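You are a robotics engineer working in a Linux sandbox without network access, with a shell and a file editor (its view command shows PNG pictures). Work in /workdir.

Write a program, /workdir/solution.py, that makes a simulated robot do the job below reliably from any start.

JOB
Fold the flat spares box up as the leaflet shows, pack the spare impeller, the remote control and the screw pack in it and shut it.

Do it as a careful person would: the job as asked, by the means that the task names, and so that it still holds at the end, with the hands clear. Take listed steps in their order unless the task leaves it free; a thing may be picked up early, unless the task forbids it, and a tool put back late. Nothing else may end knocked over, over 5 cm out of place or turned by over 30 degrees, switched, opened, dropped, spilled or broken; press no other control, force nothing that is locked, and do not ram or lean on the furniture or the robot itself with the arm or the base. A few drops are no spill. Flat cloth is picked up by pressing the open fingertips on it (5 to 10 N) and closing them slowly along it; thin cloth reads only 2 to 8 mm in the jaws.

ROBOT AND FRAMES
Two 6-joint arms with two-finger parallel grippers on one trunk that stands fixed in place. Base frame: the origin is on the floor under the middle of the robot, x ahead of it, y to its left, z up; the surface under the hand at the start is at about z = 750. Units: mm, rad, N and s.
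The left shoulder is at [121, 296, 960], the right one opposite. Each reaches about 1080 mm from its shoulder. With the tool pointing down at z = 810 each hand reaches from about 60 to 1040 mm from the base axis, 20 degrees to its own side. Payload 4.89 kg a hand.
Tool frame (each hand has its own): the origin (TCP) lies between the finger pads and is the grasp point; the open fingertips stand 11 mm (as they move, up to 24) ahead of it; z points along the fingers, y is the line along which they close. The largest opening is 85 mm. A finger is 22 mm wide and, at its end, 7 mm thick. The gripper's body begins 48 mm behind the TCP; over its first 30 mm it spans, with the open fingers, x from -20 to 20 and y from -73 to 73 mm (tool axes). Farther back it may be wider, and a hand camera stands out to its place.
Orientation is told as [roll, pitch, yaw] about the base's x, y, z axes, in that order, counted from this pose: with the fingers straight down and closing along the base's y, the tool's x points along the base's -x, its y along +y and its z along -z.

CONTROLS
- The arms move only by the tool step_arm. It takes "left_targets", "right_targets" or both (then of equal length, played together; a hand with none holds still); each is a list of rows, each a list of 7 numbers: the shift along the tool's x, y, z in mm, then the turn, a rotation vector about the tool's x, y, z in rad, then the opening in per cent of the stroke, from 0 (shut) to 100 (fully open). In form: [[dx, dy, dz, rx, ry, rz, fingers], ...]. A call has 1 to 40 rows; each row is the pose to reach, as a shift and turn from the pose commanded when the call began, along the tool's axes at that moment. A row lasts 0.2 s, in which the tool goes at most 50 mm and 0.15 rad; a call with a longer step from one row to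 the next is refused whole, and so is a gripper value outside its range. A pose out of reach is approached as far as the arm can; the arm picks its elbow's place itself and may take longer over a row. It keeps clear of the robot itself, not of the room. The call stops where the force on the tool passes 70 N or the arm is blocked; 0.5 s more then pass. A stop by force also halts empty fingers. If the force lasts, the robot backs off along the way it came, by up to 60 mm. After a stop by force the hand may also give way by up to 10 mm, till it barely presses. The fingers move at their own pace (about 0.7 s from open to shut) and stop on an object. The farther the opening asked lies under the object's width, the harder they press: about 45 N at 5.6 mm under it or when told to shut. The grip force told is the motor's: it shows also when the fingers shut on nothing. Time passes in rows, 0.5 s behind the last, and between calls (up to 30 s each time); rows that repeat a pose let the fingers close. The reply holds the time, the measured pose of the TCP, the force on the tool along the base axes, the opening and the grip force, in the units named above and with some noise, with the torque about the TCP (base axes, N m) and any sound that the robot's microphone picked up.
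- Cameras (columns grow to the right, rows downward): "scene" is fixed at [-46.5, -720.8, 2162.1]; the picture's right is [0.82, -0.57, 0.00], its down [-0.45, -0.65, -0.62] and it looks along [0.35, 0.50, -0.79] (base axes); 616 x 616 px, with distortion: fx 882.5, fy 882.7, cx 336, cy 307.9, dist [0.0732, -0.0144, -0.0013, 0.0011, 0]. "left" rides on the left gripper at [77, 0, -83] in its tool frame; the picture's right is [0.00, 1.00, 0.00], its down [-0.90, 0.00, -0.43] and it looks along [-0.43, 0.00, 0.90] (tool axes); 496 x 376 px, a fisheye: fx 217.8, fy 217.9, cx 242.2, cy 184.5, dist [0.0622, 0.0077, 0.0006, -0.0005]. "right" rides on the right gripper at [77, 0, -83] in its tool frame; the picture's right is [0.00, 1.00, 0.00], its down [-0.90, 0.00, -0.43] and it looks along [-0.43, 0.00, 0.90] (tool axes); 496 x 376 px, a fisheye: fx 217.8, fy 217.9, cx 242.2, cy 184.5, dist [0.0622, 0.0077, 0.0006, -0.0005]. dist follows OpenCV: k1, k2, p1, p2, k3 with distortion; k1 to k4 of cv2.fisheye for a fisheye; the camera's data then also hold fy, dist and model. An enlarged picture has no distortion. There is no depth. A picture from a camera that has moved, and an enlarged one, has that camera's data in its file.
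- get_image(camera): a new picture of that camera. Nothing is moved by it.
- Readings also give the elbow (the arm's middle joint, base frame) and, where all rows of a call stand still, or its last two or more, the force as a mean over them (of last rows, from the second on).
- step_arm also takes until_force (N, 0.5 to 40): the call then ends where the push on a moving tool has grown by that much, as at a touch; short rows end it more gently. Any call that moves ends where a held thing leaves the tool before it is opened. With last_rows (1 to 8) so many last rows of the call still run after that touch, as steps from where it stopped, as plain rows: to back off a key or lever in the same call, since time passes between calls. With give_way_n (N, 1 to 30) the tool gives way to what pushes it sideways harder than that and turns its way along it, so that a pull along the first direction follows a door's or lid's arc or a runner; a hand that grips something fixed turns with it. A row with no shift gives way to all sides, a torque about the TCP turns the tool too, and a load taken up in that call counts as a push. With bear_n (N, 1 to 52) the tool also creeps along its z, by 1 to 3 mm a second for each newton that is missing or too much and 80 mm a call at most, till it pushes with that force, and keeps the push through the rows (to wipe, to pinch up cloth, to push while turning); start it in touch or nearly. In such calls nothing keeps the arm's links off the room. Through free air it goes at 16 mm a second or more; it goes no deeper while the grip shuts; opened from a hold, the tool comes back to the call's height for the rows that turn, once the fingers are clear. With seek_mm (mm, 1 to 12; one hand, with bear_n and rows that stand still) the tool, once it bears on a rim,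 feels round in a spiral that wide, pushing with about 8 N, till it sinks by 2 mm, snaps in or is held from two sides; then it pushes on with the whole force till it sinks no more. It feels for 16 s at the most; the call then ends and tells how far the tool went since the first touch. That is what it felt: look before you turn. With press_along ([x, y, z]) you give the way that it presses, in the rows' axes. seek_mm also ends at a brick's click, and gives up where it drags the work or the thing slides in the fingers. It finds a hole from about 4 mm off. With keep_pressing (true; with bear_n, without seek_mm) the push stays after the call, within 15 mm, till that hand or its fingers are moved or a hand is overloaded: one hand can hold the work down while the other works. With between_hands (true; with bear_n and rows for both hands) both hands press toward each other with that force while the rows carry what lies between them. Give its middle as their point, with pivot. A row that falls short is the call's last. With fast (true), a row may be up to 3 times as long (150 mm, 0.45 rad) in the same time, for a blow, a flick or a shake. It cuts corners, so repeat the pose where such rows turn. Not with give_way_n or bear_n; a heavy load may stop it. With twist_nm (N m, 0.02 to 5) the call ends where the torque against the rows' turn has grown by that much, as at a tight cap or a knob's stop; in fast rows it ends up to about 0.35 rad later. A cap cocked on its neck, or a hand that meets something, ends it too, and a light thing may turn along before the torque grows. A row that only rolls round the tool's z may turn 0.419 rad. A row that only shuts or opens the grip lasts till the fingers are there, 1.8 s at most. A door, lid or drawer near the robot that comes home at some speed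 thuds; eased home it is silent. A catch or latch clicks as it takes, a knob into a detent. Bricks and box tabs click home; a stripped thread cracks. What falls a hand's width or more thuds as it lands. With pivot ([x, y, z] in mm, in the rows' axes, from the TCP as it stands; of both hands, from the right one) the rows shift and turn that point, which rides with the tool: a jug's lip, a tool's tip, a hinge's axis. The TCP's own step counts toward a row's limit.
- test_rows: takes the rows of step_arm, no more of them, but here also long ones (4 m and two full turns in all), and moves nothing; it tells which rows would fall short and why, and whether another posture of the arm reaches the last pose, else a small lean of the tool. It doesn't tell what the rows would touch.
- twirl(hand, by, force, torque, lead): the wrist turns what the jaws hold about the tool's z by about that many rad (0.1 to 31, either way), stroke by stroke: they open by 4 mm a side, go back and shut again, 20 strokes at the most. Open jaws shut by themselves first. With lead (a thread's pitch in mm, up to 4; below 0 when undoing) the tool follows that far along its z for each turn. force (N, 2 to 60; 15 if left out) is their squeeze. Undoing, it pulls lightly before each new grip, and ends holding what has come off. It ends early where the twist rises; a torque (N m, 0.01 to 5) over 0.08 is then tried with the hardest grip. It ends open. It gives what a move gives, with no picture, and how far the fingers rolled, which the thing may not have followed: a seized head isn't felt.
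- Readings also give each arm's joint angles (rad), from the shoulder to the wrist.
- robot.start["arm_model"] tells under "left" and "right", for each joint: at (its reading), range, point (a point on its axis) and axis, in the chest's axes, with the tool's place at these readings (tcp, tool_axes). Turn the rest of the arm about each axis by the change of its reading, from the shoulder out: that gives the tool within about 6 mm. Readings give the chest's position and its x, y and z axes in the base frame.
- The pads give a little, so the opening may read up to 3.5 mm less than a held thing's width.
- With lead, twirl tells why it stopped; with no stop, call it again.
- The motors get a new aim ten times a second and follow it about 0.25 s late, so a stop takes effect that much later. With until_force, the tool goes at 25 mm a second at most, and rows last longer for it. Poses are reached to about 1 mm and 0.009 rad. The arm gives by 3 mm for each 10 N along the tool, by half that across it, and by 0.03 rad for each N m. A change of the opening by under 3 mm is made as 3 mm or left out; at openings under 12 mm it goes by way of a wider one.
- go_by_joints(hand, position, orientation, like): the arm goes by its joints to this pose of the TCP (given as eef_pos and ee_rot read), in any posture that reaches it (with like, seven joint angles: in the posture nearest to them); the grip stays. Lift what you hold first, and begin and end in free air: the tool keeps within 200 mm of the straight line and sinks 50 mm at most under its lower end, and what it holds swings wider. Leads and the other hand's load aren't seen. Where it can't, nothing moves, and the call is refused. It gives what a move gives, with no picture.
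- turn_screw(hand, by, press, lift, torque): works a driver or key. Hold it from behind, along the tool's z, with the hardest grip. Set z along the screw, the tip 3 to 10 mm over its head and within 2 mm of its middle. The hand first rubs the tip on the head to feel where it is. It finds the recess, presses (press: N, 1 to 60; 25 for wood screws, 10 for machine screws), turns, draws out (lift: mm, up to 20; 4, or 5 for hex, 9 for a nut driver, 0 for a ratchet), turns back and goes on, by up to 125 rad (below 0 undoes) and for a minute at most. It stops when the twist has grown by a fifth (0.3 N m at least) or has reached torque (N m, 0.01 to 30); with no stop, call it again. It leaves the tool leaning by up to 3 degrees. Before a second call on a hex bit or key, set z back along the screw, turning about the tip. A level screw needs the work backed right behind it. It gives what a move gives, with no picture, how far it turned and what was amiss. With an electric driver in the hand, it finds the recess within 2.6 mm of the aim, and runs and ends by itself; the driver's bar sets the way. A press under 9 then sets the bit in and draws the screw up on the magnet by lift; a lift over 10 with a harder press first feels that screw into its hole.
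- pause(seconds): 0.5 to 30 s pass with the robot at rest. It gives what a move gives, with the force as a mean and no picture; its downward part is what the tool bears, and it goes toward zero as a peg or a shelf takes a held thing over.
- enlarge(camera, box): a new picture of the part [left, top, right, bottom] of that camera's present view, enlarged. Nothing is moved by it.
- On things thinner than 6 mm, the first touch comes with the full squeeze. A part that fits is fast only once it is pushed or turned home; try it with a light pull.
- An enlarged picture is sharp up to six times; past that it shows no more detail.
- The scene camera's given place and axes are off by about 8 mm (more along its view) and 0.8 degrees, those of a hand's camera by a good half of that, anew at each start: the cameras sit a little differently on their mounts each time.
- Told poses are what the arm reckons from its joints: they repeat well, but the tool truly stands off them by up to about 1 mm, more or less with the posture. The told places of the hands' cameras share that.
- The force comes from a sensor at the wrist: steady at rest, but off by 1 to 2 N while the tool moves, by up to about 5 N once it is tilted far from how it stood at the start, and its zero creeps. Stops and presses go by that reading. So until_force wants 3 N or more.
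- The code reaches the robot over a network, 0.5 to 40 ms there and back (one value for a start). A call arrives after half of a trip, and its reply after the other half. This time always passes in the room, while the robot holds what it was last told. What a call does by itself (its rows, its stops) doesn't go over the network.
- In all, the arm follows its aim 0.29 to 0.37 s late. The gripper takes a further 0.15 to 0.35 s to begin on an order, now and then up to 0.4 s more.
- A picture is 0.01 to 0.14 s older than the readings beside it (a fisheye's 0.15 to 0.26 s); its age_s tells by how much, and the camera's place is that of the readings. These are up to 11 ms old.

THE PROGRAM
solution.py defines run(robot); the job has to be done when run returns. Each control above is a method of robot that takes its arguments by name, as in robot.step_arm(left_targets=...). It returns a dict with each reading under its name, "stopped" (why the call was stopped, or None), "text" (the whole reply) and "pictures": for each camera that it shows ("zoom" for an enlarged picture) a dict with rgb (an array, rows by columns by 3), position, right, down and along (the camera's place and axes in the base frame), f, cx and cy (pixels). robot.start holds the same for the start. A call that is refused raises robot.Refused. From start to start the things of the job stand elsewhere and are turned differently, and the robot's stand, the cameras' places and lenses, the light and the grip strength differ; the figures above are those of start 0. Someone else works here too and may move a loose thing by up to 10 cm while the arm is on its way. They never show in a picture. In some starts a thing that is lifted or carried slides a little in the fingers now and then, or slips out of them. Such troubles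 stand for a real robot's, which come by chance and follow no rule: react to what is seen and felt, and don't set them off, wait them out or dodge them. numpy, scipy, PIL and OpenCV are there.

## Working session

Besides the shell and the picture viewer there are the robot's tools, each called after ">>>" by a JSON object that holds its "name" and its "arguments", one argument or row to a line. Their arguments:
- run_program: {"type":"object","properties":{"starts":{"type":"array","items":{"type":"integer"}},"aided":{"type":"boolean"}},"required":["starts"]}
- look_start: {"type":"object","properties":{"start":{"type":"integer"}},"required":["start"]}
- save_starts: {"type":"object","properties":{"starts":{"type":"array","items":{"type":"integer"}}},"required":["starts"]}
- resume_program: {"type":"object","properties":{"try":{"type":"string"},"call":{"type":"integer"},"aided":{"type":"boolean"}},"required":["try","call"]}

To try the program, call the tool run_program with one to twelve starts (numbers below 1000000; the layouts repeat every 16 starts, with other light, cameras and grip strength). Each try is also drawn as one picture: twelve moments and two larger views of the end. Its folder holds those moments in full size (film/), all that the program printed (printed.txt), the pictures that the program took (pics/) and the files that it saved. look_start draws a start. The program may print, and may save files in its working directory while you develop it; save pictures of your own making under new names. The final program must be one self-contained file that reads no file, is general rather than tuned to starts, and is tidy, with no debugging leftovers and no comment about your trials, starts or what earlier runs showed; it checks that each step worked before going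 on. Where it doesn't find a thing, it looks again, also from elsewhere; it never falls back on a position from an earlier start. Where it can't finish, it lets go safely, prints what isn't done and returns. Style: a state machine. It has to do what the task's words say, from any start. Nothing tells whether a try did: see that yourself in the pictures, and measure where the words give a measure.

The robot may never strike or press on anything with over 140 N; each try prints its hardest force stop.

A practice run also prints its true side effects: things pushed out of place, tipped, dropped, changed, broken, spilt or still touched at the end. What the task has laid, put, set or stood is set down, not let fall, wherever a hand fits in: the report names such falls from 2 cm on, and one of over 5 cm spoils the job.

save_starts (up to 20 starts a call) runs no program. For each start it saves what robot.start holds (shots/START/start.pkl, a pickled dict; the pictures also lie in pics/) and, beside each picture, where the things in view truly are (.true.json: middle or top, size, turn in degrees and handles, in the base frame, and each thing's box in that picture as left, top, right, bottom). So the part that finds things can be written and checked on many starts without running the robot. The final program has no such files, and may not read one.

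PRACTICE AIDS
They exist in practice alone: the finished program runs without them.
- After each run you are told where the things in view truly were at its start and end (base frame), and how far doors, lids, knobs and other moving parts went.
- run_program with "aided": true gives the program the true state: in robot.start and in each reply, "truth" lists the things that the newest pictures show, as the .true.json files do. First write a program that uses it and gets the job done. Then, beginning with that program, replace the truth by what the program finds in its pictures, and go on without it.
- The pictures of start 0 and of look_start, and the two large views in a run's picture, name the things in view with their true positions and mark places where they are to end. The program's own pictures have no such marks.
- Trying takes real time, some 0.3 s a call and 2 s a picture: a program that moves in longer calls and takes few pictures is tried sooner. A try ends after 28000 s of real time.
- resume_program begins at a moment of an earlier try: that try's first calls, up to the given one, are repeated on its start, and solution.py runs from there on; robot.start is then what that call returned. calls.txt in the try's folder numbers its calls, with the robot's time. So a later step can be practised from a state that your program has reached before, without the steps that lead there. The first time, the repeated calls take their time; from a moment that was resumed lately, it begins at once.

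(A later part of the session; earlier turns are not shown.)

```bash
cd /workdir && cat src/b_vision.py
```

```text
# ---------------------------------------------------------------- seeing

class Grid:
    """Square cells on the table; rows run along y and columns along x."""

    def __init__(self, low, high, cell):
        self.low, self.cell = np.array(low[:2], float), cell
        self.points = np.dstack(np.meshgrid(np.arange(low[0], high[0], cell), np.arange(low[1], high[1], cell)))
        self.shape = self.points.shape[:2]

    @classmethod
    def around(cls, point, radius, cell):
        return cls(np.subtract(point[:2], radius), np.add(point[:2], radius + cell / 2), cell)

    def fill(self, polygons):
        mask = np.zeros(self.shape, np.uint8)
        for polygon in polygons:
            cv2.fillPoly(mask, [np.int32(np.round((polygon - self.low) / self.cell * 16))], 1, shift=4)
        return mask

    def read(self, values, points):
        where = np.moveaxis((points[..., :2] - self.low) / self.cell, -1, 0)[::-1]
        return ndimage.map_coordinates(values, where, order=1, mode='nearest')


class View:
    """A hand camera's picture. mount is that camera's error: three shifts and three turns."""

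    def __init__(self, picture, mount):
        self.data, self.mount = picture, mount
        self.told_axes = np.column_stack([picture[key] for key in ('right', 'down', 'along')])
        self.rgb = cv2.GaussianBlur(np.float32(picture['rgb']), (0, 0), 0.7)
        r, g, b = cv2.split(self.rgb)
        total, bright = r + g + b + 20, self.rgb.max(2)
        self.blue = (b > 1.14 * g) & (b - r > 0.12 * total)
        self.green = (g - r > 0.1 * total) & ~self.blue
        self.orange = (r > 1.42 * g) & (r - b > 0.3 * total)
        self.card = (r > g) & (r - b > 0.08 * total) & ~ndimage.binary_dilation(self.orange)
        self.white = (np.ptp(self.rgb, axis=2) < 0.22 * bright) & (bright > 70) & ~self.card

    @property
    def eye(self):
        return self.data['position'] + self.told_axes @ self.mount[:3]

    def pixels(self, points):
        axes = self.told_axes @ Rotation.from_rotvec(np.radians(self.mount[3:])).as_matrix()
        ray = (points - self.eye) @ axes
        aside = np.hypot(ray[..., 0], ray[..., 1]) + 1e-9
        angle = np.arctan2(aside, ray[..., 2])
        angle = angle * np.polyval([*self.data['dist'][::-1], 1], angle ** 2)
        focal, centre = (self.data['f'], self.data['fy']), (self.data['cx'], self.data['cy'])
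        return ray[..., :2] * (angle / aside)[..., None] * focal + centre

    @staticmethod
    def sample(image, pixels):
        return cv2.remap(np.float32(image), np.float32(pixels), None, cv2.INTER_LINEAR)

    def from_above(self, image, grid):
        """The image as it lies on the table."""
        return self.sample(image, self.pixels(np.dstack([grid.points, np.full(grid.shape, TABLE_Z)])))

    def shadow(self, points):
        """The places on the table that these points hide from the camera."""
        eye = self.eye
        drop = np.maximum(eye[2] - points[:, 2:], 10)
        return eye[:2] + (points[:, :2] - eye[:2]) * (eye[2] - TABLE_Z) / drop

    def shadows(self, pieces):
        return [cv2.convexHull(np.float32(self.shadow(piece)))[:, 0] for piece in pieces]

    def card_map(self, grid):
        return self.from_above(np.float32(self.card) - self.green, grid)


def best_match(evidence, grid, view, pieces_at, around, turns, rim):
    """Best place (x, y, turn) of a thing in a map that is +1 on its colour and -1 off it.

    pieces_at gives its pieces for a place; they are drawn as the view would show them at
    the spot `around`. Also returns the score, 2 at the most.
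    """
    best = None, -np.inf
    for turn in turns:
        shape = [shadow - around for shadow in view.shadows(pieces_at((*around, turn)))]
        radius = math.ceil((max(np.abs(polygon).max() for polygon in shape) + rim) / grid.cell)
        inside = Grid.around((0, 0), radius * grid.cell, grid.cell).fill(shape)
        ring = (cv2.distanceTransform(1 - inside, cv2.DIST_L2, 3) * grid.cell <= rim) & (inside == 0)
        scores = cv2.matchTemplate(np.pad(np.float32(evidence), radius),
                                   np.float32(inside / inside.sum() - ring / ring.sum()), cv2.TM_CCORR)
        _, score, _, (column, row) = cv2.minMaxLoc(scores)
        if score > best[1]:
            best = np.array([*grid.points[row, column], turn]), score
    return best


def search_box(views, box, turns, radius):
    """Coarse place of the box, folded as it is, within a radius of where it is taken to be."""
    grid = Grid.around(box.origin, radius + 300, 4)
    evidence = np.clip(sum(view.card_map(grid) for view in views), -1, 1)
    place, _ = best_match(evidence, grid, views[0], lambda place: box.moved(place).pieces(),
                          box.origin[:2], box.yaw + np.array(turns), 16)
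    return box.moved((*place[:2], place[2] % 360))


def find_spare(view, spare, region):
    """The spare's place (x, y, turn) within a grid, or None if the view doesn't show it."""
    image = sum(weight * getattr(view, colour) for colour, weight in spare.colours.items())
    image = image - 1.0 * (view.green | view.card)

    def match(grid, around, turns):
        return best_match(view.from_above(image, grid), grid, view, spare.placed, around[:2], turns, 7)

    place, _ = match(region, view.eye, range(0, spare.symmetry, 20))
    place, _ = match(Grid.around(place, 100, 1.5), place, range(0, spare.symmetry, 10))
    place, score = match(Grid.around(place, 100, 1), place, place[2] + 1.5 * np.arange(-6, 7))
    return place if score > 1.25 else None


def find_spares(view, region):
    """The footprint of each spare that the view shows within a grid, by name."""
    places = ((spare, find_spare(view, spare, region)) for spare in SPARES)
    return {spare.name: spare.footprint(place) for spare, place in places if place is not None}


def crowding(centre, polygons):
    """A measure of how far sets of points come within 4 mm of these polygons."""
    grid = Grid.around(centre, 200, 2)
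    taken = grid.fill(polygons)
    taken[0, 0] = 1
    closeness = np.maximum(0, 4 - ndimage.distance_transform_edt(1 - taken) * grid.cell)
    return lambda points: grid.read(closeness, points).sum(-1)


def outline_points(view, box, margin):
    """Points of the box's outline, each as two corners and the share of the way between them."""
    corners = np.concatenate(box.pieces())
    flat = view.shadow(corners)
    ends = np.cumsum([0] + [2 * len(panel[3]) for panel in PANELS.values()])
    hulls = [a + cv2.convexHull(np.float32(flat[a:b]), returnPoints=False)[:, 0] for a, b in zip(ends, ends[1:])]
    rows = []
    for hull in hulls:
        for i, j in zip(hull, np.roll(hull, -1)):
            count = int(np.linalg.norm(corners[j] - corners[i]) / 4)
            rows += [(i, j, k / count) for k in range(1, count)]
    first, second, share = (np.array(column) for column in zip(*rows))
    edge = flat[second] - flat[first]
    outward = edge[:, ::-1] * (1, -1) / (np.hypot(*edge.T)[:, None] + 1e-9)
    spots = flat[first] + edge * share[:, None]
    probes = spots + outward * np.array([0.5, margin / 2, margin])[:, None, None]
    hidden = np.zeros(len(spots), bool)
    for hull in hulls:
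        sides = np.roll(flat[hull], -1, 0) - flat[hull]
        offset = probes[:, :, None] - flat[hull]
        hidden |= (sides[:, 0] * offset[..., 1] >= sides[:, 1] * offset[..., 0]).all(2).any(0)
    return first[~hidden], second[~hidden], share[~hidden, None]


class Outline:
    """The box's expected outline in one view, paired with the card's edge as found there."""

    def __init__(self, view, box, reach):
        self.view = view
        self.first, self.second, self.share = outline_points(view, box, reach + 4)
        corners = np.concatenate(box.pieces())
        pixels = self.expected(corners)
        along = self.expected(corners, 0.01) - pixels
        self.normals = along[:, ::-1] * (-1, 1) / (np.hypot(*along.T)[:, None] + 1e-9)
        offsets = np.arange(-reach - 3, reach + 3.1, 0.5)
        scan = pixels[:, None] + self.normals[:, None] * offsets[:, None]
        green, card = view.sample(view.green, scan), view.sample(view.card, scan)
        level = view.sample(view.rgb[..., 1] - view.rgb[..., 0], scan)
        crossing = (card[:, :-12] > 0.5) & (green[:, 12:] > 0.5)
        slope = (level[:, 8:-4] - level[:, 4:-8]) * crossing
        peak = np.clip(slope.argmax(1), 1, slope.shape[1] - 2)
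        before, top, after = (slope[np.arange(len(peak)), peak + k] for k in (-1, 0, 1))
        self.found = (before > 0) & (after > 0) & (top >= np.maximum(before, after))
        shift = offsets[6 + peak] + 0.25 * (after - before) / np.maximum(2 * top - before - after, 1e-6)
        self.edge = pixels + self.normals * shift[:, None]
        self.clear = (np.maximum(green, card)[:, [0, -1]] > 0.5).all(1)

    def expected(self, corners, further=0.0):
        a, b = corners[self.first], corners[self.second]
        return self.view.pixels(a + (b - a) * (self.share + further))

    def misfit(self, corners):
        """Distances in pixels between the expected outline and the edge found."""
        return ((self.edge - self.expected(corners)) * self.normals).sum(1)[self.found]


def fit_box(views, box, mounts=(), reaches=(8, 4, 2)):
    """Refine the box's place, its creased angles and the given camera mounts.

    Returns the box and the share of its outline in sight that agrees with the pictures.
    """
    creased = [name for name, angle in box.angles.items() if angle]
    prior = np.concatenate([box.place, [box.angles[name] for name in creased], np.zeros(6 * len(mounts))])
    spread = np.array([10, 10, 3] + [1.5] * len(creased) + [5, 5, 5, 0.5, 0.5, 0.5] * len(mounts))

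    def adopt(values):
        for mount, part in zip(mounts, values[3 + len(creased):].reshape(-1, 6)):
            mount[:] = part
        return Box(*values[:3], zip(creased, values[3:]))

    def misfits(values):
        corners = np.concatenate(adopt(values).pieces())
        return np.concatenate([outline.misfit(corners) for outline in outlines])

    values = np.concatenate([prior[:3 + len(creased)], *mounts])
    for reach in reaches:
        outlines = [Outline(view, adopt(values), reach) for view in views]
        values = least_squares(lambda v: np.append(misfits(v), (v - prior) / spread), values,
                               loss='soft_l1', f_scale=reach / 4, max_nfev=8).x
    in_sight = sum((outline.clear | outline.found).sum() for outline in outlines)
    agreement = (np.abs(misfits(values)) < 1.5).sum() / max(in_sight, 80)
    return adopt(values), agreement


def likeliest(view, box, guesses):
    """Of several guesses at some creases' angles, the one that covers the card seen best."""
    grid = Grid.around(box.point(0, BLANK_MIDDLE, 0), 450, 1.5)
    evidence = view.card_map(grid)
    return max(guesses, key=lambda guess: (evidence * grid.fill(view.shadows(box.bent(guess).pieces()))).sum())


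class Room:
    """The table's edges and what stands on it: wherever no view shows green or the blank."""

    LEAFLET_SLOPE, LEAFLET_HEIGHT = 0.5, 280

    def __init__(self, views, blank):
        self.grid = grid = Grid((150, -760), (1500, 760), 4)
        xs, ys = grid.points[0, :, 0], grid.points[:, 0, 1]
        free = ndimage.binary_dilation(grid.fill([p[:len(p) // 2, :2] for p in blank.pieces()]), iterations=3)
        for view in views:
            free |= view.from_above(view.green, grid) > 0.6
        free = ndimage.binary_opening(free, np.ones((2, 2)))
        self.near = np.median(xs[free[np.abs(ys) < 300].argmax(1)])
        middle = free[:, (xs > self.near + 80) & (xs < self.near + 400)]
        self.wall = np.median(ys[::-1][middle[::-1].argmax(0)])
        gaps = ~middle[::-1] & (ys[::-1, None] < -350)
        self.right = np.median(np.where(gaps.any(0), ys[::-1][gaps.argmax(0)], ys[0]))
        rows = (ys > self.right + 30) & (ys < self.wall - 30)
        bulky = ndimage.binary_opening(~free, np.ones((19, 19))) & (xs > self.near + 400)
        self.row_y, self.row_end = ys[rows], xs[bulky[rows].argmax(1)]
        self.far = self.row_end.max()
        self.spacing = ndimage.distance_transform_edt(free | (xs < self.near + 20)) * grid.cell
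        self.top = Grid((self.near, self.right), (self.far, self.wall), 3)

    def clearance(self, beads):
        """Least distance of these balls from the side wall, the back wall and the leaflet."""
        x, y, z, radius = beads.T
        beside = np.abs(y[:, None] - self.row_y) < radius[:, None] + 4
        foot = np.where(beside, self.row_end, np.inf).min(1)
        leaflet = foot + self.LEAFLET_SLOPE * (z - TABLE_Z) - x - 1.1 * radius
        leaflet = np.maximum(leaflet, z - radius - TABLE_Z - self.LEAFLET_HEIGHT)
        return min(leaflet.min(), (self.far - x - radius).min(), (self.wall + 8 - y - radius).min())
```

```bash
cd /workdir && cat src/c_robot.py
```

```text
# ---------------------------------------------------------------- moving

FINGERS_DOWN = np.diag([-1.0, 1.0, -1.0])
STROKE = 85.0
FINGER_HALF = 11.0      # half a finger's width


def attitude(stance):
    """Tool axes for a stance: the heading of the hand's camera, the hand's lean toward x and y."""
    heading, lean_x, lean_y = stance
    lean = Rotation.from_rotvec(np.radians([-lean_y, lean_x, 0])).as_matrix()
    return lean @ spin(heading - 180) @ FINGERS_DOWN


def tip_ahead(gap):
    """How far the fingertips stand ahead of the TCP; they swing back as they open."""
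    return 23.6 - 0.96 * (math.sqrt(57 ** 2 - 5.5 ** 2) - math.sqrt(57 ** 2 - (gap / 2 - 5.5) ** 2))


def padded(path, count):
    return (path + path[-1:] * count)[:count]


class Pose(NamedTuple):
    """The middle between the fingertips, the stance and the opening. None keeps what was."""
    tip: np.ndarray = None
    stance: np.ndarray = None
    gap: float = None

    def frame(self):
        axes = attitude(self.stance)
        return self.tip - axes[:, 2] * tip_ahead(self.gap), axes

    def raised(self, height):
        return self._replace(tip=self.tip + height * UP)


class Arm:
    """One arm's kinematics, and its bulk as balls."""

    JOINTS = [0, 1, 3, 4, 5, 6]     # the readings that belong to a joint

    def __init__(self, model, chest):
        self.zero = np.array(model['at'])[self.JOINTS]
        self.points = np.array(model['point'], float)[self.JOINTS] + chest
        self.axes = np.array(model['axis'], float)[self.JOINTS]
        self.axes /= np.linalg.norm(self.axes, axis=1)[:, None]
        self.tcp = np.array(model['tcp'], float) + chest
        self.tool = Rotation.from_matrix(np.array(model['tool_axes']).T).as_matrix()

    def radius(self, point):
        """A point's distance from the axis about which the whole arm swings."""
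        return np.linalg.norm((point - self.points[0])[:2])

    def forward(self, joints):
        turn, shift, points, axes = np.eye(3), np.zeros(3), [], []
        turns = Rotation.from_rotvec(self.axes * (joints - self.zero)[:, None]).as_matrix()
        for point, axis, own in zip(self.points, self.axes, turns):
            points.append(turn @ point + shift)
            axes.append(turn @ axis)
            shift, turn = shift + turn @ (point - own @ point), turn @ own
        return np.array(points), np.array(axes), turn @ self.tcp + shift, turn @ self.tool

    def solve(self, joints, pose):
        """The joint angles for a pose, starting from those given, or None if it is out of reach."""
        goal, goal_axes = pose.frame()
        for _ in range(30):
            points, axes, tcp, tool = self.forward(joints)
            error = np.append(goal - tcp, 300 * Rotation.from_matrix(goal_axes @ tool.T).as_rotvec())
            if np.linalg.norm(error) < 0.5:
                return joints if joints[2] > 0.3 and abs(joints[5]) < 3.03 else None
            jacobian = np.vstack([np.cross(axes, tcp - points).T, 300 * axes.T])
            step = np.linalg.solve(jacobian.T @ jacobian + 25 * np.eye(6), jacobian.T @ error)
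            joints = joints + step * min(1, 0.3 / np.abs(step).max())
        return None

    def beads(self, joints, gap):
        """Rows of x, y, z and radius."""
        def unit(vector):
            return vector / np.linalg.norm(vector)

        p, _, tcp, tool = self.forward(joints)
        x, y, z = tool.T
        wrist, elbow = tcp - 242 * z, p[2] + 138 * unit(p[1] - p[0])
        links, knuckles, pad = y * (45 + gap / 8), y * (12 + gap / 2), y * (3 + gap / 2)
        rods = [(p[1], elbow, 55), (elbow, p[2], 62), (p[2], p[3], 45),
                (p[3] - 15 * unit(p[4] - p[3]), p[4], 45), (p[4] - 15 * unit(wrist - p[4]), wrist, 45),
                (wrist - 15 * z, tcp - 125 * z, 43),
                (tcp - 120 * z + 30 * x, tcp - 99 * z + 80 * x, 22),
                (tcp - 112 * z - 42 * x, tcp - 92 * z - 42 * x, 18),
                (tcp - 70 * z - links, tcp - 70 * z + links, 24),
                (tcp - 30 * z - knuckles, tcp - 30 * z + knuckles, 19),
                (tcp - 20 * z + pad, tcp + 8 * z + pad, 12), (tcp - 20 * z - pad, tcp + 8 * z - pad, 12)]
        return np.concatenate([np.linspace((*a, radius), (*b, radius), 12) for a, b, radius in rods])


class Hand:
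    """One hand and the pose that it was last sent to."""

    def __init__(self, rig, name, lowest_heading):
        self.rig, self.name, self.lowest_heading = rig, name, lowest_heading
        self.arm = Arm(rig.reply['arm_model'][name], np.array(rig.reply['chest position'], float))
        self.mount = np.zeros(6)
        self.pose = Pose(gap=min(STROKE, self.reading('opening')))
        self.sync()

    def reading(self, key):
        return np.array(self.rig.reply[f'{self.name}_{key}'], float)

    @property
    def force(self):
        return self.reading('force')

    @property
    def joints(self):
        return self.reading('joint angles')[Arm.JOINTS]

    def measured(self):
        axes = Rotation.from_euler('xyz', self.reading('ee_rot')).as_matrix() @ FINGERS_DOWN
        back = -axes[:, 2]
        lean = back[:2] * math.degrees(math.acos(min(1, back[2]))) / max(1e-9, math.hypot(*back[:2]))
        upright = Rotation.from_rotvec(np.radians([-lean[1], lean[0], 0])).as_matrix().T @ axes[:, 0]
        heading = (math.degrees(math.atan2(upright[1], upright[0])) - self.lowest_heading) % 360 + self.lowest_heading
        return Pose(self.reading('eef_pos') - back * tip_ahead(self.pose.gap), np.array([heading, *lean]), self.pose.gap)

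    def sync(self):
        """Take the pose measured as the one commanded, as the robot does after a stop."""
        self.pose = self.measured()

    def path(self, *ways, speed=40, turn=7, dwell=0):
        """One pose for each row: straight from way point to way point, then standing still."""
        now, rows = self.pose, []
        for way in ways:
            way = way if isinstance(way, Pose) else Pose(way)
            goal = Pose(*(old if new is None else np.array(new, float) for old, new in zip(now, way)))
            length = max(np.linalg.norm(goal.tip - now.tip) / speed, np.linalg.norm(goal.stance - now.stance) / turn)
            count = max(1, math.ceil(length - 1e-6))
            rows += [Pose(*(a + (b - a) * i / count for a, b in zip(now, goal))) for i in range(1, count + 1)]
            now = goal
        return rows + [now] * dwell

    def go(self, *ways, **pace):
        self.rig.play({self: self.path(*ways, **pace)})

    def touch(self, *ways, force=3, speed=2):
        """Move until the hand meets something; tells whether it did."""
        return not self.rig.play({self: self.path(*ways, speed=speed)}, until_force=force)

    def press(self, force):
        """Bear straight down, and go on doing so while the other hand works."""
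        down = attitude(self.pose.stance).T @ -UP
        self.rig.play({self: self.path(dwell=2)}, bear_n=force, keep_pressing=True, press_along=down.tolist())

    @property
    def gripping(self):
        return self.reading('finger_force') > 8 and self.reading('opening') > 8

    def grip(self, width):
        """Close the fingers just enough to hold a thing of about that width, letting it settle between them."""
        for gap in np.arange(width - 2.5, width - 22, -3.5):
            for _ in range(2):
                with suppress(Slip):
                    self.go(Pose(gap=gap))
            self.rig.pause(0.5)
            if self.gripping:
                return
        raise Trouble('the fingers close on nothing')

    def let_up(self, shift=110 * UP):
        self.go(self.pose.tip + shift)
        self.sync()

    def look(self):
        self.rig.pause(0.5)
        self.sync()
        return View(self.rig.robot.get_image(camera=self.name)['pictures'][self.name], self.mount)


class Rig:
    """Both hands. Each move is first checked against the other arm and the room."""

    def __init__(self, robot):
        self.robot, self.reply, self.room, self.clicks = robot, robot.start, None, 0
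        self.left, self.right = Hand(self, 'left', -50), Hand(self, 'right', 35)

    def pause(self, seconds):
        self.reply = self.robot.pause(seconds=seconds)

    def clearances(self, beads):
        a, b = beads.values()
        apart = np.linalg.norm(a[:, None, :3] - b[:, :3], axis=2) - a[:, None, 3] - b[:, 3]
        return np.array([apart.min(), *(self.room.clearance(own) if self.room else np.inf for own in (a, b))])

    def objection(self, paths, apart=3):
        """Why the hands can't follow these paths, or None."""
        joints = {hand: hand.joints for hand in (self.left, self.right)}
        beads = {hand: hand.arm.beads(joints[hand], hand.pose.gap) for hand in joints}
        least = np.minimum(self.clearances(beads) - 2, (apart, 3, 3))
        for i in range(max(map(len, paths.values()))):
            for hand, path in paths.items():
                pose = path[min(i, len(path) - 1)]
                joints[hand] = hand.arm.solve(joints[hand], pose)
                if joints[hand] is None:
                    return f'a place is out of the {hand.name} hand\'s reach'
                beads[hand] = hand.arm.beads(joints[hand], pose.gap)
            if (self.clearances(beads) < least).any():
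                return 'an arm would come too near the other, a wall or the leaflet'
        return None

    def play(self, paths, **options):
        """Run the paths together. Tells whether they ran to their end, or met the touch asked for."""
        objection = self.objection(paths)
        if objection:
            raise Trouble(objection)
        count = max(map(len, paths.values()))
        size = math.ceil(count / math.ceil(count / 40))
        for first in range(0, count, size):
            part = {hand: padded(path, count)[first:first + size] for hand, path in paths.items()}
            targets = {f'{hand.name}_targets': self.rows(hand.pose, poses) for hand, poses in part.items()}
            try:
                self.reply = self.robot.step_arm(**targets, **options)
            except self.robot.Refused as refusal:
                raise Trouble(f'a move was refused: {refusal}') from refusal
            stopped, text = self.reply['stopped'], self.reply['text']
            self.clicks += text.count('click')
            for hand, poses in part.items():
                hand.pose = poses[-1]
                if stopped or 'bear_n' in options:
                    hand.sync()
            if 'out of reach' in text and any(np.linalg.norm(hand.measured().tip - hand.pose.tip) > 8 for hand in part):
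                raise Trouble('a hand has fallen short of its aim')
            if stopped and 'as was asked' not in stopped:
                raise (Slip if 'left the tool' in stopped else Trouble)(stopped)
            if stopped:
                return False
        return True

    @staticmethod
    def rows(start, poses):
        origin, axes = start.frame()
        rows = []
        for pose in poses:
            tcp, tool = pose.frame()
            turn = Rotation.from_matrix(axes.T @ tool).as_rotvec()
            rows.append([*((tcp - origin) @ axes).tolist(), *turn.tolist(), min(100.0, float(pose.gap) * 100 / STROKE)])
        return rows
```

```bash
cd /workdir && sed -n 1,300p src/d_job.py
```

```text
# ---------------------------------------------------------------- ways of the hands

HOLD_FORCE = 28
RELEASE = 7         # mm that the fingers open beyond a spare's width to let it go
SLIDE_DEPTH = 1.1   # mm that a sliding fingertip is aimed under the table: less and it climbs, more and it judders
PINCH = 7.8         # mm that a fingertip is set past a card edge to lift it by friction, about 18 N


class Nook(NamedTuple):
    """A shut hand in the nook behind an ear of the flat blank, turned by quarters against it."""
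    hand: Hand
    sx: int
    sy: int
    quarters: int

    def tip(self, place, outward=0):
        """The fingertips' spot on the table when the blank's middle is at that place."""
        spots = ((131, 146), (134, 150.3)) if self.sy > 0 else ((114.2, 145.5), (110.2, 149.5))
        x, y = np.add(spots[self.quarters % 2], outward * np.array([0.9, 0.45])) * (self.sx, self.sy)
        return np.array([*place[:2], TABLE_Z]) + spin(place[2]) @ (x, y - BLANK_MIDDLE, 0)

    def lean(self, place, outward=0):
        """Far out, the hand leans straight over the blank, so that the edge that pushes is its lowest."""
        return np.clip((self.hand.arm.radius(self.tip(place, outward)) - 897) / 4, 0, 20)

    def strain(self, place):
        """A leaning fingertip tends to climb the card, and one close to the arm's base to judder."""
        return 60 * self.lean(place) + 2 * max(0, 540 - self.hand.arm.radius(self.tip(place)))

    def pose(self, place, outward=0, height=0):
        stance = np.array([place[2] + 90 * self.quarters, *(-self.sx * self.lean(place, outward) * polar(place[2]))])
        return Pose(self.tip(place, outward) + UP * (height + shut_fingers_extent(stance, -UP)), stance, 0)

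    def height(self, place):
        return self.hand.measured().tip[2] - self.pose(place).tip[2]


class Edge:
    """The free edge of a panel that lies flat, worked with the pad of the outer finger.

    Places are given by u, the distance out from the crease, and by their height.
    """

    def __init__(self, job, hand, crease, outward, length, heading, gap):
        self.hand, self.box, self.length, self.gap = hand, job.box, length, gap
        self.crease, self.outward = np.array([*crease, 0.0]), np.array([*outward, 0.0])
        self.stance = self.box.stance(heading, *(6.5 * self.outward[:2]))
        closing = attitude(self.stance)[:, 1]
        self.to_middle = -closing * np.sign(closing @ self.box.way(*self.outward)) * gap / 2
        self.felt_u, self.felt_z = 0.0, 0.9

    def at(self, u, z):
        spot = self.crease + self.outward * (u + self.felt_u) + UP * (z + self.felt_z)
        return Pose(self.box.point(*spot) + self.to_middle, self.stance, self.gap)

    def crack(self, angle):
        """Lift the edge off the table far enough for the crease to yield; end with the finger before it."""
        hand, length = self.hand, self.length
        hand.go(self.at(length + 8, 100), self.at(length + 8, 8))
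        if not hand.touch(self.at(length + 8, -6)):
            raise Trouble('the table was not felt')
        self.felt_z = self.box.local(hand.measured().tip - self.to_middle)[2]
        if abs(self.felt_z) > 3:
            raise Trouble('something lies beside the panel')
        free = hand.force
        hand.go(self.at(length + 8, -SLIDE_DEPTH), self.at(length - 6, -SLIDE_DEPTH), self.at(length - 6, -0.8), speed=3)
        self.felt_u = np.clip((hand.force - free) @ self.box.way(*self.outward) / 2.3 - 6, -6, 4)

        def arc(a):
            return self.at((length - PINCH) * cosd(a) + 1.5 * sind(a), (length - 0.7 * PINCH) * sind(a) - 0.8)

        hand.go(arc(0), dwell=1)
        hand.go(*map(arc, np.arange(3, angle + 1, 3)), dwell=4)
        hand.go(*map(arc, np.arange(angle, 16, -8)), self.at(length + 5, 10), self.at(length + 5, 0.5), speed=10)

    def behind(self, angle):
        """The finger behind the panel, 10 mm short of its edge."""
        if angle <= 90:
            u = self.length * cosd(angle) + 1.5 * sind(angle) - np.interp(angle, [12, 35, 60], [5, 4, 0])
            return self.at(u, max(0.5, self.length * sind(angle) - 10))
        radius = self.length - 11
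        return self.at(radius * cosd(angle) + 1.5 * sind(angle), 1 + radius * sind(angle) - 1.5 * cosd(angle))

    def fold(self, now, over, seconds):
        """Bend the panel from the angle it has now to `over`, and keep it there while the crease sets."""
        hand = self.hand
        if now < 30:
            self.crack(33)
            hand.go(self.behind(12), speed=4, dwell=1)
            hand.go(*map(self.behind, np.linspace(15, 45, 11)))
            first = 49
        else:
            first = min(now - 15, 60)
            hand.go(self.behind(first).raised(70), self.behind(first))
        hand.go(*map(self.behind, np.linspace(first, over, 20)))
        hand.rig.pause(seconds)
        back = max(45, 0.67 * over - 20)
        clear = self.length * cosd(back) + 14
        hand.go(*map(self.behind, np.linspace(over, back, 5)), self.at(clear, self.length - 8), self.at(clear, 110))


class Grasp(NamedTuple):
    """One of a spare's grips, the spare's turn, and the hand's lean across and along the closing line."""
    spare: Spare
    grip: tuple
    turn: float
    pitch: float
    roll: float

    @property
    def heading(self):
        return self.turn + self.grip[2] - 90

    @property
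    def width(self):
        return self.grip[3]

    def pose(self, place):
        gap = min(STROKE, self.width + 16)
        stance = np.array([self.heading, *(self.pitch * polar(self.heading) + self.roll * polar(self.heading - 90))])
        height = max(6, 2.5 + FINGER_HALF * sind(abs(self.pitch)) + gap / 2 * sind(abs(self.roll)))
        touch = np.array([*place[:2], TABLE_Z]) + spin(self.turn) @ (*self.grip[:2], 13)
        along = attitude(stance)[:, 2]
        return Pose(touch + along * (height - 13) / along[2], stance, gap)


def finger_points(pose):
    """Points (x, y) that cover the ends of the open fingers."""
    offsets = [(x, side * (pose.gap / 2 + y), 0) for side in (-1, 1) for x in (-11, 0, 11) for y in (0, 7, 14)]
    return (pose.tip + np.array(offsets) @ attitude(pose.stance).T)[:, :2]


def overhang(points, low, high):
    return max(0, np.max(low - points), np.max(points - high))


def on_inner_wall(front, curl, radius):
    """y and z on the inner wall's outer face, with the front wall raised and its end curled by so much."""
    point = np.array([-HALF_Y, CARD / 2])
    for length, angle in ((WALL, front), (WALL_TOP, front + curl / 2), (radius, front + curl)):
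        point = point + length * polar(180 - angle)
    return point + CARD / 2 * polar(270 - angle)


def on_lid(back, lid, radius):
    """y and z on the lid's outer face, for these angles of the back wall's and the lid's crease."""
    return (HALF_Y, CARD / 2) + WALL * polar(back) + radius * polar(back + lid) + CARD / 2 * polar(back + lid - 90)


def shut_fingers_extent(stance, way):
    """How far the ends of the shut fingers stand out from their middle in that direction."""
    corners = [(sx * x, sy * y, -z) for x, y, z in ((11, 7, 0), (7, 12.5, 6.5)) for sx in (1, -1) for sy in (1, -1)]
    return (np.array(corners) @ attitude(stance).T @ way).max()


def sweep(name, angles, others=()):
    return [{name: angle, **dict(others)} for angle in angles]


# ---------------------------------------------------------------- the job

class Job:
    """The state machine. A state looks at what there is to do, does it and checks the result.

    A state that fails raises Trouble; the hands then withdraw and the state is entered anew.
    """

    ATTEMPTS = 5
    LINING_UP = 1       # the state to go back to while the box is still flat

    def __init__(self, robot):
        self.rig = Rig(robot)
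        self.left, self.right = self.rig.left, self.rig.right
        self.box, self.holder, self.spares = None, None, list(SPARES)
        self.states = [
            ('finding the flat box', self.survey),
            ('lining the flat box up', self.line_up),
            ('the side walls', self.fold_sides),
            ('the front ears', self.fold_front_ears),
            ('the front wall', self.raise_front_wall),
            ('locking the inner wall', self.lock_inner_wall),
            ('the back ears', self.fold_back_ears),
            ('the lid flap', self.fold_flap),
            ('the lid wings', self.fold_wings),
            ('the back wall', self.raise_back_wall),
            ('packing one spare', partial(self.pack, 1)),
            ('packing a second spare', partial(self.pack, 2)),
            ('packing the third spare', partial(self.pack, 3)),
            ('shutting the lid', self.shut),
        ]

    def run(self):
        state, failures = 0, Counter()
        while state < len(self.states):
            name, step = self.states[state]
            try:
                step()
                state += 1
            except Trouble as trouble:
                print(f'{name}: {trouble}')
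                failures[name] += 1
                self.withdraw()
                if failures[name] == self.ATTEMPTS:
                    print('Not done:', ', '.join(name for name, _ in self.states[state:]))
                    return
                if self.box and self.find_box() and max(self.box.angles.values()) < 10:
                    state = self.LINING_UP
        self.withdraw()
        print('The box is folded, packed and shut.')

    # -- shared moves

    def withdraw(self):
        """Take both hands up and to their own sides. One may have to wait for the other."""
        self.holder = None
        for hand in (self.left, self.right, self.left):
            with suppress(Trouble):
                self.rise(hand)
        for hand, y in ((self.left, 230), (self.right, -330), (self.left, 230)):
            with suppress(Trouble):
                hand.go(Pose((620, y, 1020), (180, 0, 0), 0))

    @staticmethod
    def rise(hand):
        hand.sync()
        height = hand.pose.tip[2] - TABLE_Z
        if height < 130:
            hand.let_up(-attitude(hand.pose.stance)[:, 2] * 30)
            hand.let_up(UP * (130 - height))

    def hold(self, hand, name, spot, stance):
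        """Press the box onto the table at a spot, and leave the hand pressing."""
        if self.holder and self.holder[1] == name:
            return
        self.release()
        target = self.box.point(*spot)
        hand.go(Pose(target + UP * max(50, 110 - spot[2]), stance, 0))
        hand.sync()
        hand.go(Pose(target + UP * 12, stance))
        if not hand.touch(target - 8 * UP) or abs(hand.measured().tip[2] - target[2]) > 9:
            raise Trouble('the box is not where it was seen')
        hand.press(HOLD_FORCE)
        self.holder = hand, name

    def hold_floor_back(self):
        self.hold(self.right, 'floor back', (0, 45, 6), self.box.stance(180, 0, 35))

    def hold_wall_top(self):
        spot = (0, -79.5 + FINGER_HALF * cosd(45), 56 + FINGER_HALF * sind(45))
        self.hold(self.left, 'wall top', spot, self.box.stance(90, 0, -45))

    def release(self):
        if self.holder:
            (hand, _), self.holder = self.holder, None
            hand.let_up()

    def inspect(self, hand, spot, heading=180, guesses=({},)):
        """Look at the box from a spot over it, choose among guesses at its angles and refine them."""
        for shift in ((0, 0, 0), (-25, 0, 45)):
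            hand.go(Pose(self.box.point(*np.add(spot, shift)), self.box.stance(heading), 0))
            view = hand.look()
            box, agreement = fit_box([view], self.box.bent(likeliest(view, self.box, guesses)))
            if agreement < 0.85:
                box = search_box([view], box, range(-45, 46, 3), 120)
                box, agreement = fit_box([view], box.bent(likeliest(view, box, guesses)))
            if agreement >= 0.85:
                moved, self.box = np.linalg.norm(box.origin - self.box.origin), box
                if self.holder and moved > 12:
                    raise Trouble('the box has moved under the hand that holds it')
                return view
        raise Trouble('the box does not look as expected')

    def find_box(self):
        """Search for the box with both cameras from where they are. Tells whether it is seen clearly."""
        views = [hand.look() for hand in (self.left, self.right)]
        box, agreement = fit_box(views, self.box)
        for chosen in (views, views[:1], views[1:]):
            if agreement < 0.9:
                found = fit_box(views, search_box(chosen, self.box, range(0, 360, 4), 300))
                box, agreement = max((box, agreement), found, key=lambda fit: fit[1])
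        if agreement > 0.7:
            self.box = box
        return agreement > 0.85

    def angle(self, name):
        return self.box.angles[name]

    # -- states

    def survey(self):
        """Look the table over with both hands: find the blank, true the cameras on it, map the room."""
        views = [hand.look() for hand in (self.left, self.right)]
        for left, right in (
                (Pose((700, 330, 1000), (180, 0, 0), 0), Pose((700, 0, 1000), (180, 0, 0), 0)),
                (Pose((800, 340, 980), (180, -15, 0)), Pose((640, 40, 960), (270, 0, -10))),
                (Pose((700, 300, 980), (180, 0, 0)), Pose((700, -330, 1000), (180, 0, 0))),
                (Pose((640, -20, 960), (90, 0, 10)), Pose((640, -380, 980), (220, 0, 0))),
                (Pose((680, 110, 980), (180, 0, 0)), Pose((640, -200, 980), (180, 0, -15)))):
            self.rig.play({self.left: self.left.path(left), self.right: self.right.path(right)})
            views += [hand.look() for hand in (self.left, self.right)]
```

```bash
cd /workdir && sed -n 300,563p src/d_job.py
```

```text
            views += [hand.look() for hand in (self.left, self.right)]
        blank = search_box(views, Box(650, 50, 0), range(0, 360, 4), 300)
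        blank, agreement = fit_box(views, blank, [self.left.mount, self.right.mount], (12, 8, 4, 2, 2))
        if agreement < 0.85:
            raise Trouble('the flat box is not seen clearly')
        self.box, self.rig.room = blank, Room(views, blank)

    def line_up(self):
        """Slide the blank to where both hands can work on it, its front wall to the robot's left."""
        room = self.rig.room
        goal = Box(max(room.near + 190, min(620, room.row_end.min() - 225)), max(-120, room.right + 390), 180)
        for _ in range(6):
            if not self.find_box():
                raise Trouble('the flat box is lost from sight')
            if np.linalg.norm(goal.origin - self.box.origin) < 15 and abs(goal.yaw - self.box.yaw) < 3:
                return
            self.slide(*self.plan_slide(goal))
        raise Trouble('the flat box does not follow the fingers')

    def plan_slide(self, goal):
        """The way for the blank that keeps farthest from other things, and the nooks to take it by."""
        room = self.rig.room
        start, end = (np.array([*box.point(0, BLANK_MIDDLE, 0)[:2], box.yaw]) for box in (self.box, goal))
        turn, mean = end[2] - start[2], (start[2] + end[2]) / 2
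        rim = np.concatenate([tween([*panel[3], panel[3][0]], 4) for panel in PANELS.values()]) - (0, BLANK_MIDDLE)
        routes = []
        for x, y, early, late in product(range(500, 801, 50), range(-260, 61, 40), (0, 0.2), (0.8, 1)):
            keys = np.array([start, (x, y, start[2] + early * turn), (x, y, start[2] + late * turn), end])
            spots = np.array([rim @ spin(yaw)[:2, :2].T + middle for *middle, yaw in tween(keys, 8)])
            squeeze = np.maximum(0, 25 - room.grid.read(room.spacing, spots).min(1)) ** 2
            if x > room.near + 185:
                routes.append((squeeze.sum() + np.abs(np.diff(keys[:, :2], axis=0)).sum() / 5, keys))
        cages = [(Nook(self.left, sx, sy, round((160 - mean) / 90)), Nook(self.right, -sx, 1, round((200 - mean) / 90)))
                 for sy in (-1, 1) for sx in (NEAR, FAR)]
        options = [(cost + max(nook.strain(place) for nook in cage for place in tween(keys, 4)), keys, cage)
                   for (cost, keys), cage in product(routes, cages)]
        for _, keys, cage in sorted(options, key=lambda option: option[0]):
            steps = np.ceil(np.abs(np.diff(keys, axis=0) / (6, 6, 2)).max(1)).astype(int)
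            places = [start] + [place for a, b, n in zip(keys, keys[1:], steps) for place in tween([a, b], n)]
            if min(nook.hand.arm.radius(nook.tip(place)) for nook in cage for place in places) < 450:
                continue
            leads = [nook.hand.path(nook.pose(start, 11, 100)) for nook in cage]
            count = max(map(len, leads))
            paths = {nook.hand: padded(lead, count) + [*map(nook.pose, places), nook.pose(end, 8, 160)]
                     for nook, lead in zip(cage, leads)}
            if not self.rig.objection(paths, apart=20):
                return places, cage
        raise Trouble('there is no way to slide the flat box')

    def slide(self, places, cage):
        """Cage the blank between two fingertips that run on the table; stop if one judders or climbs."""
        def move(poses, speed=40, **options):
            return self.rig.play({nook.hand: nook.hand.path(*poses(nook), speed=speed) for nook in cage}, **options)

        def way_out(nook):
            clear = nook.hand.pose.tip + nook.tip(stretch[-1], 8) - nook.tip(stretch[-1])
            return clear + 3 * UP, clear + 160 * UP

        move(lambda nook: [nook.pose(places[0], 11, 100)])
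        planned = self.box
        if not self.find_box() or np.abs(self.box.place - planned.place).max() > 4:
            return
        move(lambda nook: [nook.pose(places[0], 11, 8)])
        aim = {}
        for nook in cage:
            if not nook.hand.touch(nook.pose(places[0], 11, -5)):
                raise Trouble('the table was not felt')
            aim[nook] = nook.height(places[0]) - SLIDE_DEPTH
        move(lambda nook: [nook.pose(places[0], out, aim[nook]) for out in (11, 0)], speed=4)
        for first in range(1, len(places), 10):
            stretch = places[first:first + 10]
            smooth = move(lambda nook: [nook.pose(place, 0, aim[nook]) for place in stretch], until_force=22)
            heights = {nook: nook.height(stretch[-1]) for nook in cage}
            if not smooth or any(heights[nook] > aim[nook] + SLIDE_DEPTH + 1.8 for nook in cage):
                break
            aim = {nook: min(heights[nook] - SLIDE_DEPTH, aim[nook] + 0.3) for nook in cage}
        move(way_out)

    def fold_panel(self, name, look, edge, over, seconds, enough, also=()):
        """Fold a panel with the right hand till it rests at `enough` degrees at least."""
        guesses = sweep(name, range(0, 50, 4)) + sweep(name, range(50, 111, 4), also)
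        for extra in (0, 3, 6, None):
            self.inspect(self.right, *look, guesses)
            if self.angle(name) >= enough:
                return
            if extra is not None:
                Edge(self, self.right, *edge).fold(self.angle(name), over + extra, seconds + extra)
        raise Trouble(f'the {name} springs back to {self.angle(name):.0f} degrees')

    def fold_sides(self):
        self.left.go(Pose(self.box.point(0, -140, 140), self.box.stance(150), 0))
        self.right.go(Pose(self.box.point(0, 200, 150), self.box.stance(270), 0))
        for sx, side in SIDE_NAME.items():
            if self.angle(f'{side} side') < 80:
                self.hold(self.left, f'floor for {side}', (-sx * 60, -25, 6), self.box.stance(180, 0, -28))
                splayed = {f'{side} {end} ear': -12 for end in ('front', 'back')}
                self.fold_panel(f'{side} side', ((0, 60, 190), 270), ((sx * HALF_X, 20), (sx, 0), WALL, 270, 40),
                                156, 7, 80, splayed)
                self.right.go(self.box.point(0, 200, 170))
        self.release()
        self.left.go(Pose(self.box.point(-35, -170, 170), self.box.stance(180)))

    def fold_ears(self, hand, sy, end, over):
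        """Sweep both ears of one end inward with the shut fingers."""
        names = {sx: f'{side} {end} ear' for sx, side in SIDE_NAME.items()}
        guesses = [dict(zip(names.values(), angles)) for angles in product((-12, 84), repeat=2)]
        caught = []
        for last in (False, False, False, True):
            self.inspect(hand, (-35, sy * 100, 190), 180, guesses)
            undone = [sx for sx in names if self.angle(names[sx]) < 45 or sx in caught]
            if not undone:
                return
            caught = [sx for sx in undone if last or not self.fold_ear(hand, sx, sy, over)]
        raise Trouble('an ear still stands out')

    def fold_ear(self, hand, sx, sy, over):
        """Tells whether the ear went all the way.

        The finger draws the ear up and its side outward as it goes, or the ear would catch in the floor's slot.
        """
        box, stance = self.box, self.box.stance(180 + sx * sy * 20)

        def behind(angle, clear=0):
            along = np.array([-sx * sind(angle), sy * cosd(angle), 0])
            normal = np.array([sx * cosd(angle), sy * sind(angle), 0])
            radius, height = (np.interp(angle, [30, 85, 102, 112], keys) for keys in ([50, 30, 30, 33], [14, 24, 25, 25]))
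            offset = shut_fingers_extent(stance, box.way(*normal)) + CARD / 2 + clear
            return Pose(box.point(*(sx * (HALF_X + 1.3), sy * EAR_Y, height) + along * radius + normal * offset), stance, 0)

        hand.go(behind(-12, 12).raised(80), behind(-12, 12))
        hand.go(*map(behind, np.linspace(-12, 85, 14)))
        caught = hand.touch(*map(behind, np.linspace(90, over, 12)), force=9, speed=5)
        if not caught:
            self.rig.pause(6)
        hand.go(*map(behind, np.linspace(95 if caught else over, 65, 9)), behind(65).raised(80))
        return not caught

    def fold_front_ears(self):
        self.hold_floor_back()
        self.fold_ears(self.left, -1, 'front', 140)

    def inspect_front(self):
        guesses = [{'front wall': 0, 'wall top': curl / 4, 'inner wall': curl} for curl in (0, 14)]
        for top, inner in ((4, 14), (30, 50), (81, 98)):
            guesses += sweep('front wall', range(15, 91, 5), {'wall top': top, 'inner wall': inner})
        self.inspect(self.left, (-35, -110, 190), 180, guesses)

    def raise_front_wall(self):
        """Lift the inner wall's edge and carry it up till the front wall has stood upright."""
        self.hold_floor_back()
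        self.inspect_front()
        if self.angle('front wall') > 30:
            return
        box, hand, gap = self.box, self.left, 36
        edge = Edge(self, hand, (0, -138), (0, -1), 54.7, 180, gap)
        edge.crack(48)

        def outer_finger(y, z, lean):
            return Pose(box.point(0, *((y, z) + gap / 2 * polar(lean))), box.stance(180, 0, -lean), gap)

        def behind(front, curl, pinch, lean):
            if front + curl < 90 + lean:
                y, z = on_inner_wall(front, curl, INNER) + (pinch, 0) - 10 * polar(90 + lean)
            else:
                y, z = on_inner_wall(front, curl, INNER - 10)
            return outer_finger(y - edge.felt_u, max(z, 0.5) + edge.felt_z, lean)

        keys = [(0, 11, 3, 6.5), (6, 22, 3, 6.5), (15, 35, 3, 6.5), (30, 42, 2, 6.5),
                (50, 42, 0, 10), (70, 40, 0, 18), (86, 38, 0, 22)]
        way = [behind(*key) for key in tween(keys, 5)]
        hand.go(behind(*keys[0]), speed=4, dwell=1)
        hand.go(*way)
        self.rig.pause(2)
        hand.go(*way[-2:-12:-2], outer_finger(-150, 95, 20), outer_finger(-170, 115, 20), Pose(gap=0))
        self.inspect_front()
        if self.angle('front wall') < 30:
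            raise Trouble('the front wall has not come up')

    def square_side(self, sx):
        """Push a side wall upright, or its ear would catch under the inner wall."""
        def beside(x, z):
            return self.box.point(sx * x, -55, z)

        self.left.go(Pose(beside(135, 130), self.box.stance(180), 0), beside(135, 44), beside(122, 44))
        self.left.go(beside(113.5, 44), speed=4, dwell=2)
        self.left.go(beside(124, 44), speed=2)
        self.left.go(beside(130, 44), beside(130, 140))

    def lock_inner_wall(self):
        """Roll the inner wall over the ears and stroke it down till its tabs drop into the slots."""
        self.hold_floor_back()
        for sx in (NEAR, FAR):
            self.square_side(sx)
        box, hand, clicks = self.box, self.left, self.rig.clicks

        def at(y, z):
            return Pose(box.point(0, y, z), box.stance(90), 0)

        hand.go(box.point(-100, -175, 140))
        hand.go(at(-178, 100), speed=25)
        free = hand.force
        hand.go(at(-155, 82), at(-120, 92), at(-85, 95), at(-64, 92), speed=10)
        hand.go(at(-63, 84), at(-66, 75), at(-71, 65), at(-73, 60), speed=3)
        hand.go(at(-55, 59), at(-38, 57), speed=4)
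        roll = [(-64, 55.5) + radius * polar(-angle) + CARD / 2 * polar(90 - angle)
                for angle, radius in ((15, 29), (30, 31), (45, 33), (60, 33), (70, 33), (80, 33), (90, 33))]
        hand.go(*(at(*spot) for spot in roll), speed=3)
        for push, stroke in ((3, 0), (9, 0), *((10 + down / 4, down) for down in (6, 12, 15, 18, 21, 24))):
            hand.go(at(*(roll[-1] - (push, stroke))), speed=3)
            if np.linalg.norm(hand.force - free) > 50:
                break
        hand.go(at(-45, 20), at(-35, 70), at(-70, 130), speed=12)
        self.inspect_front()
        if self.angle('front wall') < (80 if self.rig.clicks > clicks else 87):
            raise Trouble('the tabs have not locked')
        self.box = self.box.bent({'wall top': 83, 'inner wall': 97, 'left front ear': 90, 'right front ear': 90})
        self.release()
        self.right.go(Pose(self.box.point(0, 200, 150), self.box.stance(180)))

    def fold_back_ears(self):
        self.hold_wall_top()
        self.fold_ears(self.right, 1, 'back', 145)
        self.right.go(self.box.point(0, 330, 150))

    def fold_flap(self):
        """The flap is left springy, for it is its push on the inner wall that keeps the lid shut."""
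        self.hold(self.left, 'lid', (0, 148, 8), self.box.stance(90, 0, -31))
        self.fold_panel('lid flap', ((-35, 280, 180), 180), ((0, FLAP_Y), (0, 1), FLAP, 180, 40), 116, 3, 52)

    def fold_wings(self):
        """The wings are to rest past upright, so that they find their own way in between the sides."""
        for sx, side in SIDE_NAME.items():
            if self.angle(f'{side} lid wing') < 87:
                self.right.go(Pose(self.box.point(0, 340, 170), self.box.stance(270), 0))
                self.hold(self.left, f'lid for {side}', (-sx * 50, 200, 6), self.box.stance(180, 0, -28))
                self.fold_panel(f'{side} lid wing', ((0, 270, 200), 270), ((sx * LID_X, 245), (sx, 0), WING, 270, 40),
                                161, 7, 87)
        self.right.go(self.box.point(0, 340, 170))

    def raise_back_wall(self):
        """Take the lid by its flap and swing it upright, which creases the back wall."""
        self.hold_wall_top()
        look = (-35, 250, 260), 180, [{'back wall': angle, 'lid': angle / 15} for angle in range(0, 61, 3)]
        self.inspect(self.right, *look)
        if self.angle('back wall') > 20:
            return
        box, hand, flap = self.box, self.right, self.angle('lid flap') + 1

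        def on_flap(angle, gap, out=22):
            spot = (HALF_Y, CARD / 2) + (WALL + LID + 1) * polar(angle) + out * polar(angle + flap)
            return Pose(box.point(0, *spot), box.stance(180, 0, 90 - angle - flap), gap)

        now = self.angle('back wall')
        hand.go(on_flap(now, 36, 110), on_flap(now, 36))
        hand.go(on_flap(now, 0))
        hand.go(*(on_flap(angle, 0) for angle in np.linspace(now + 2, 88, 30)))
        self.rig.pause(3)
        hand.go(*(on_flap(angle, 0) for angle in np.linspace(88, 42, 10)))
        hand.go(on_flap(42, 36))
        hand.go(on_flap(42, 36, 80))
        self.inspect(self.right, *look)
        if self.angle('back wall') < 20:
            raise Trouble('the back wall has not come up')
```

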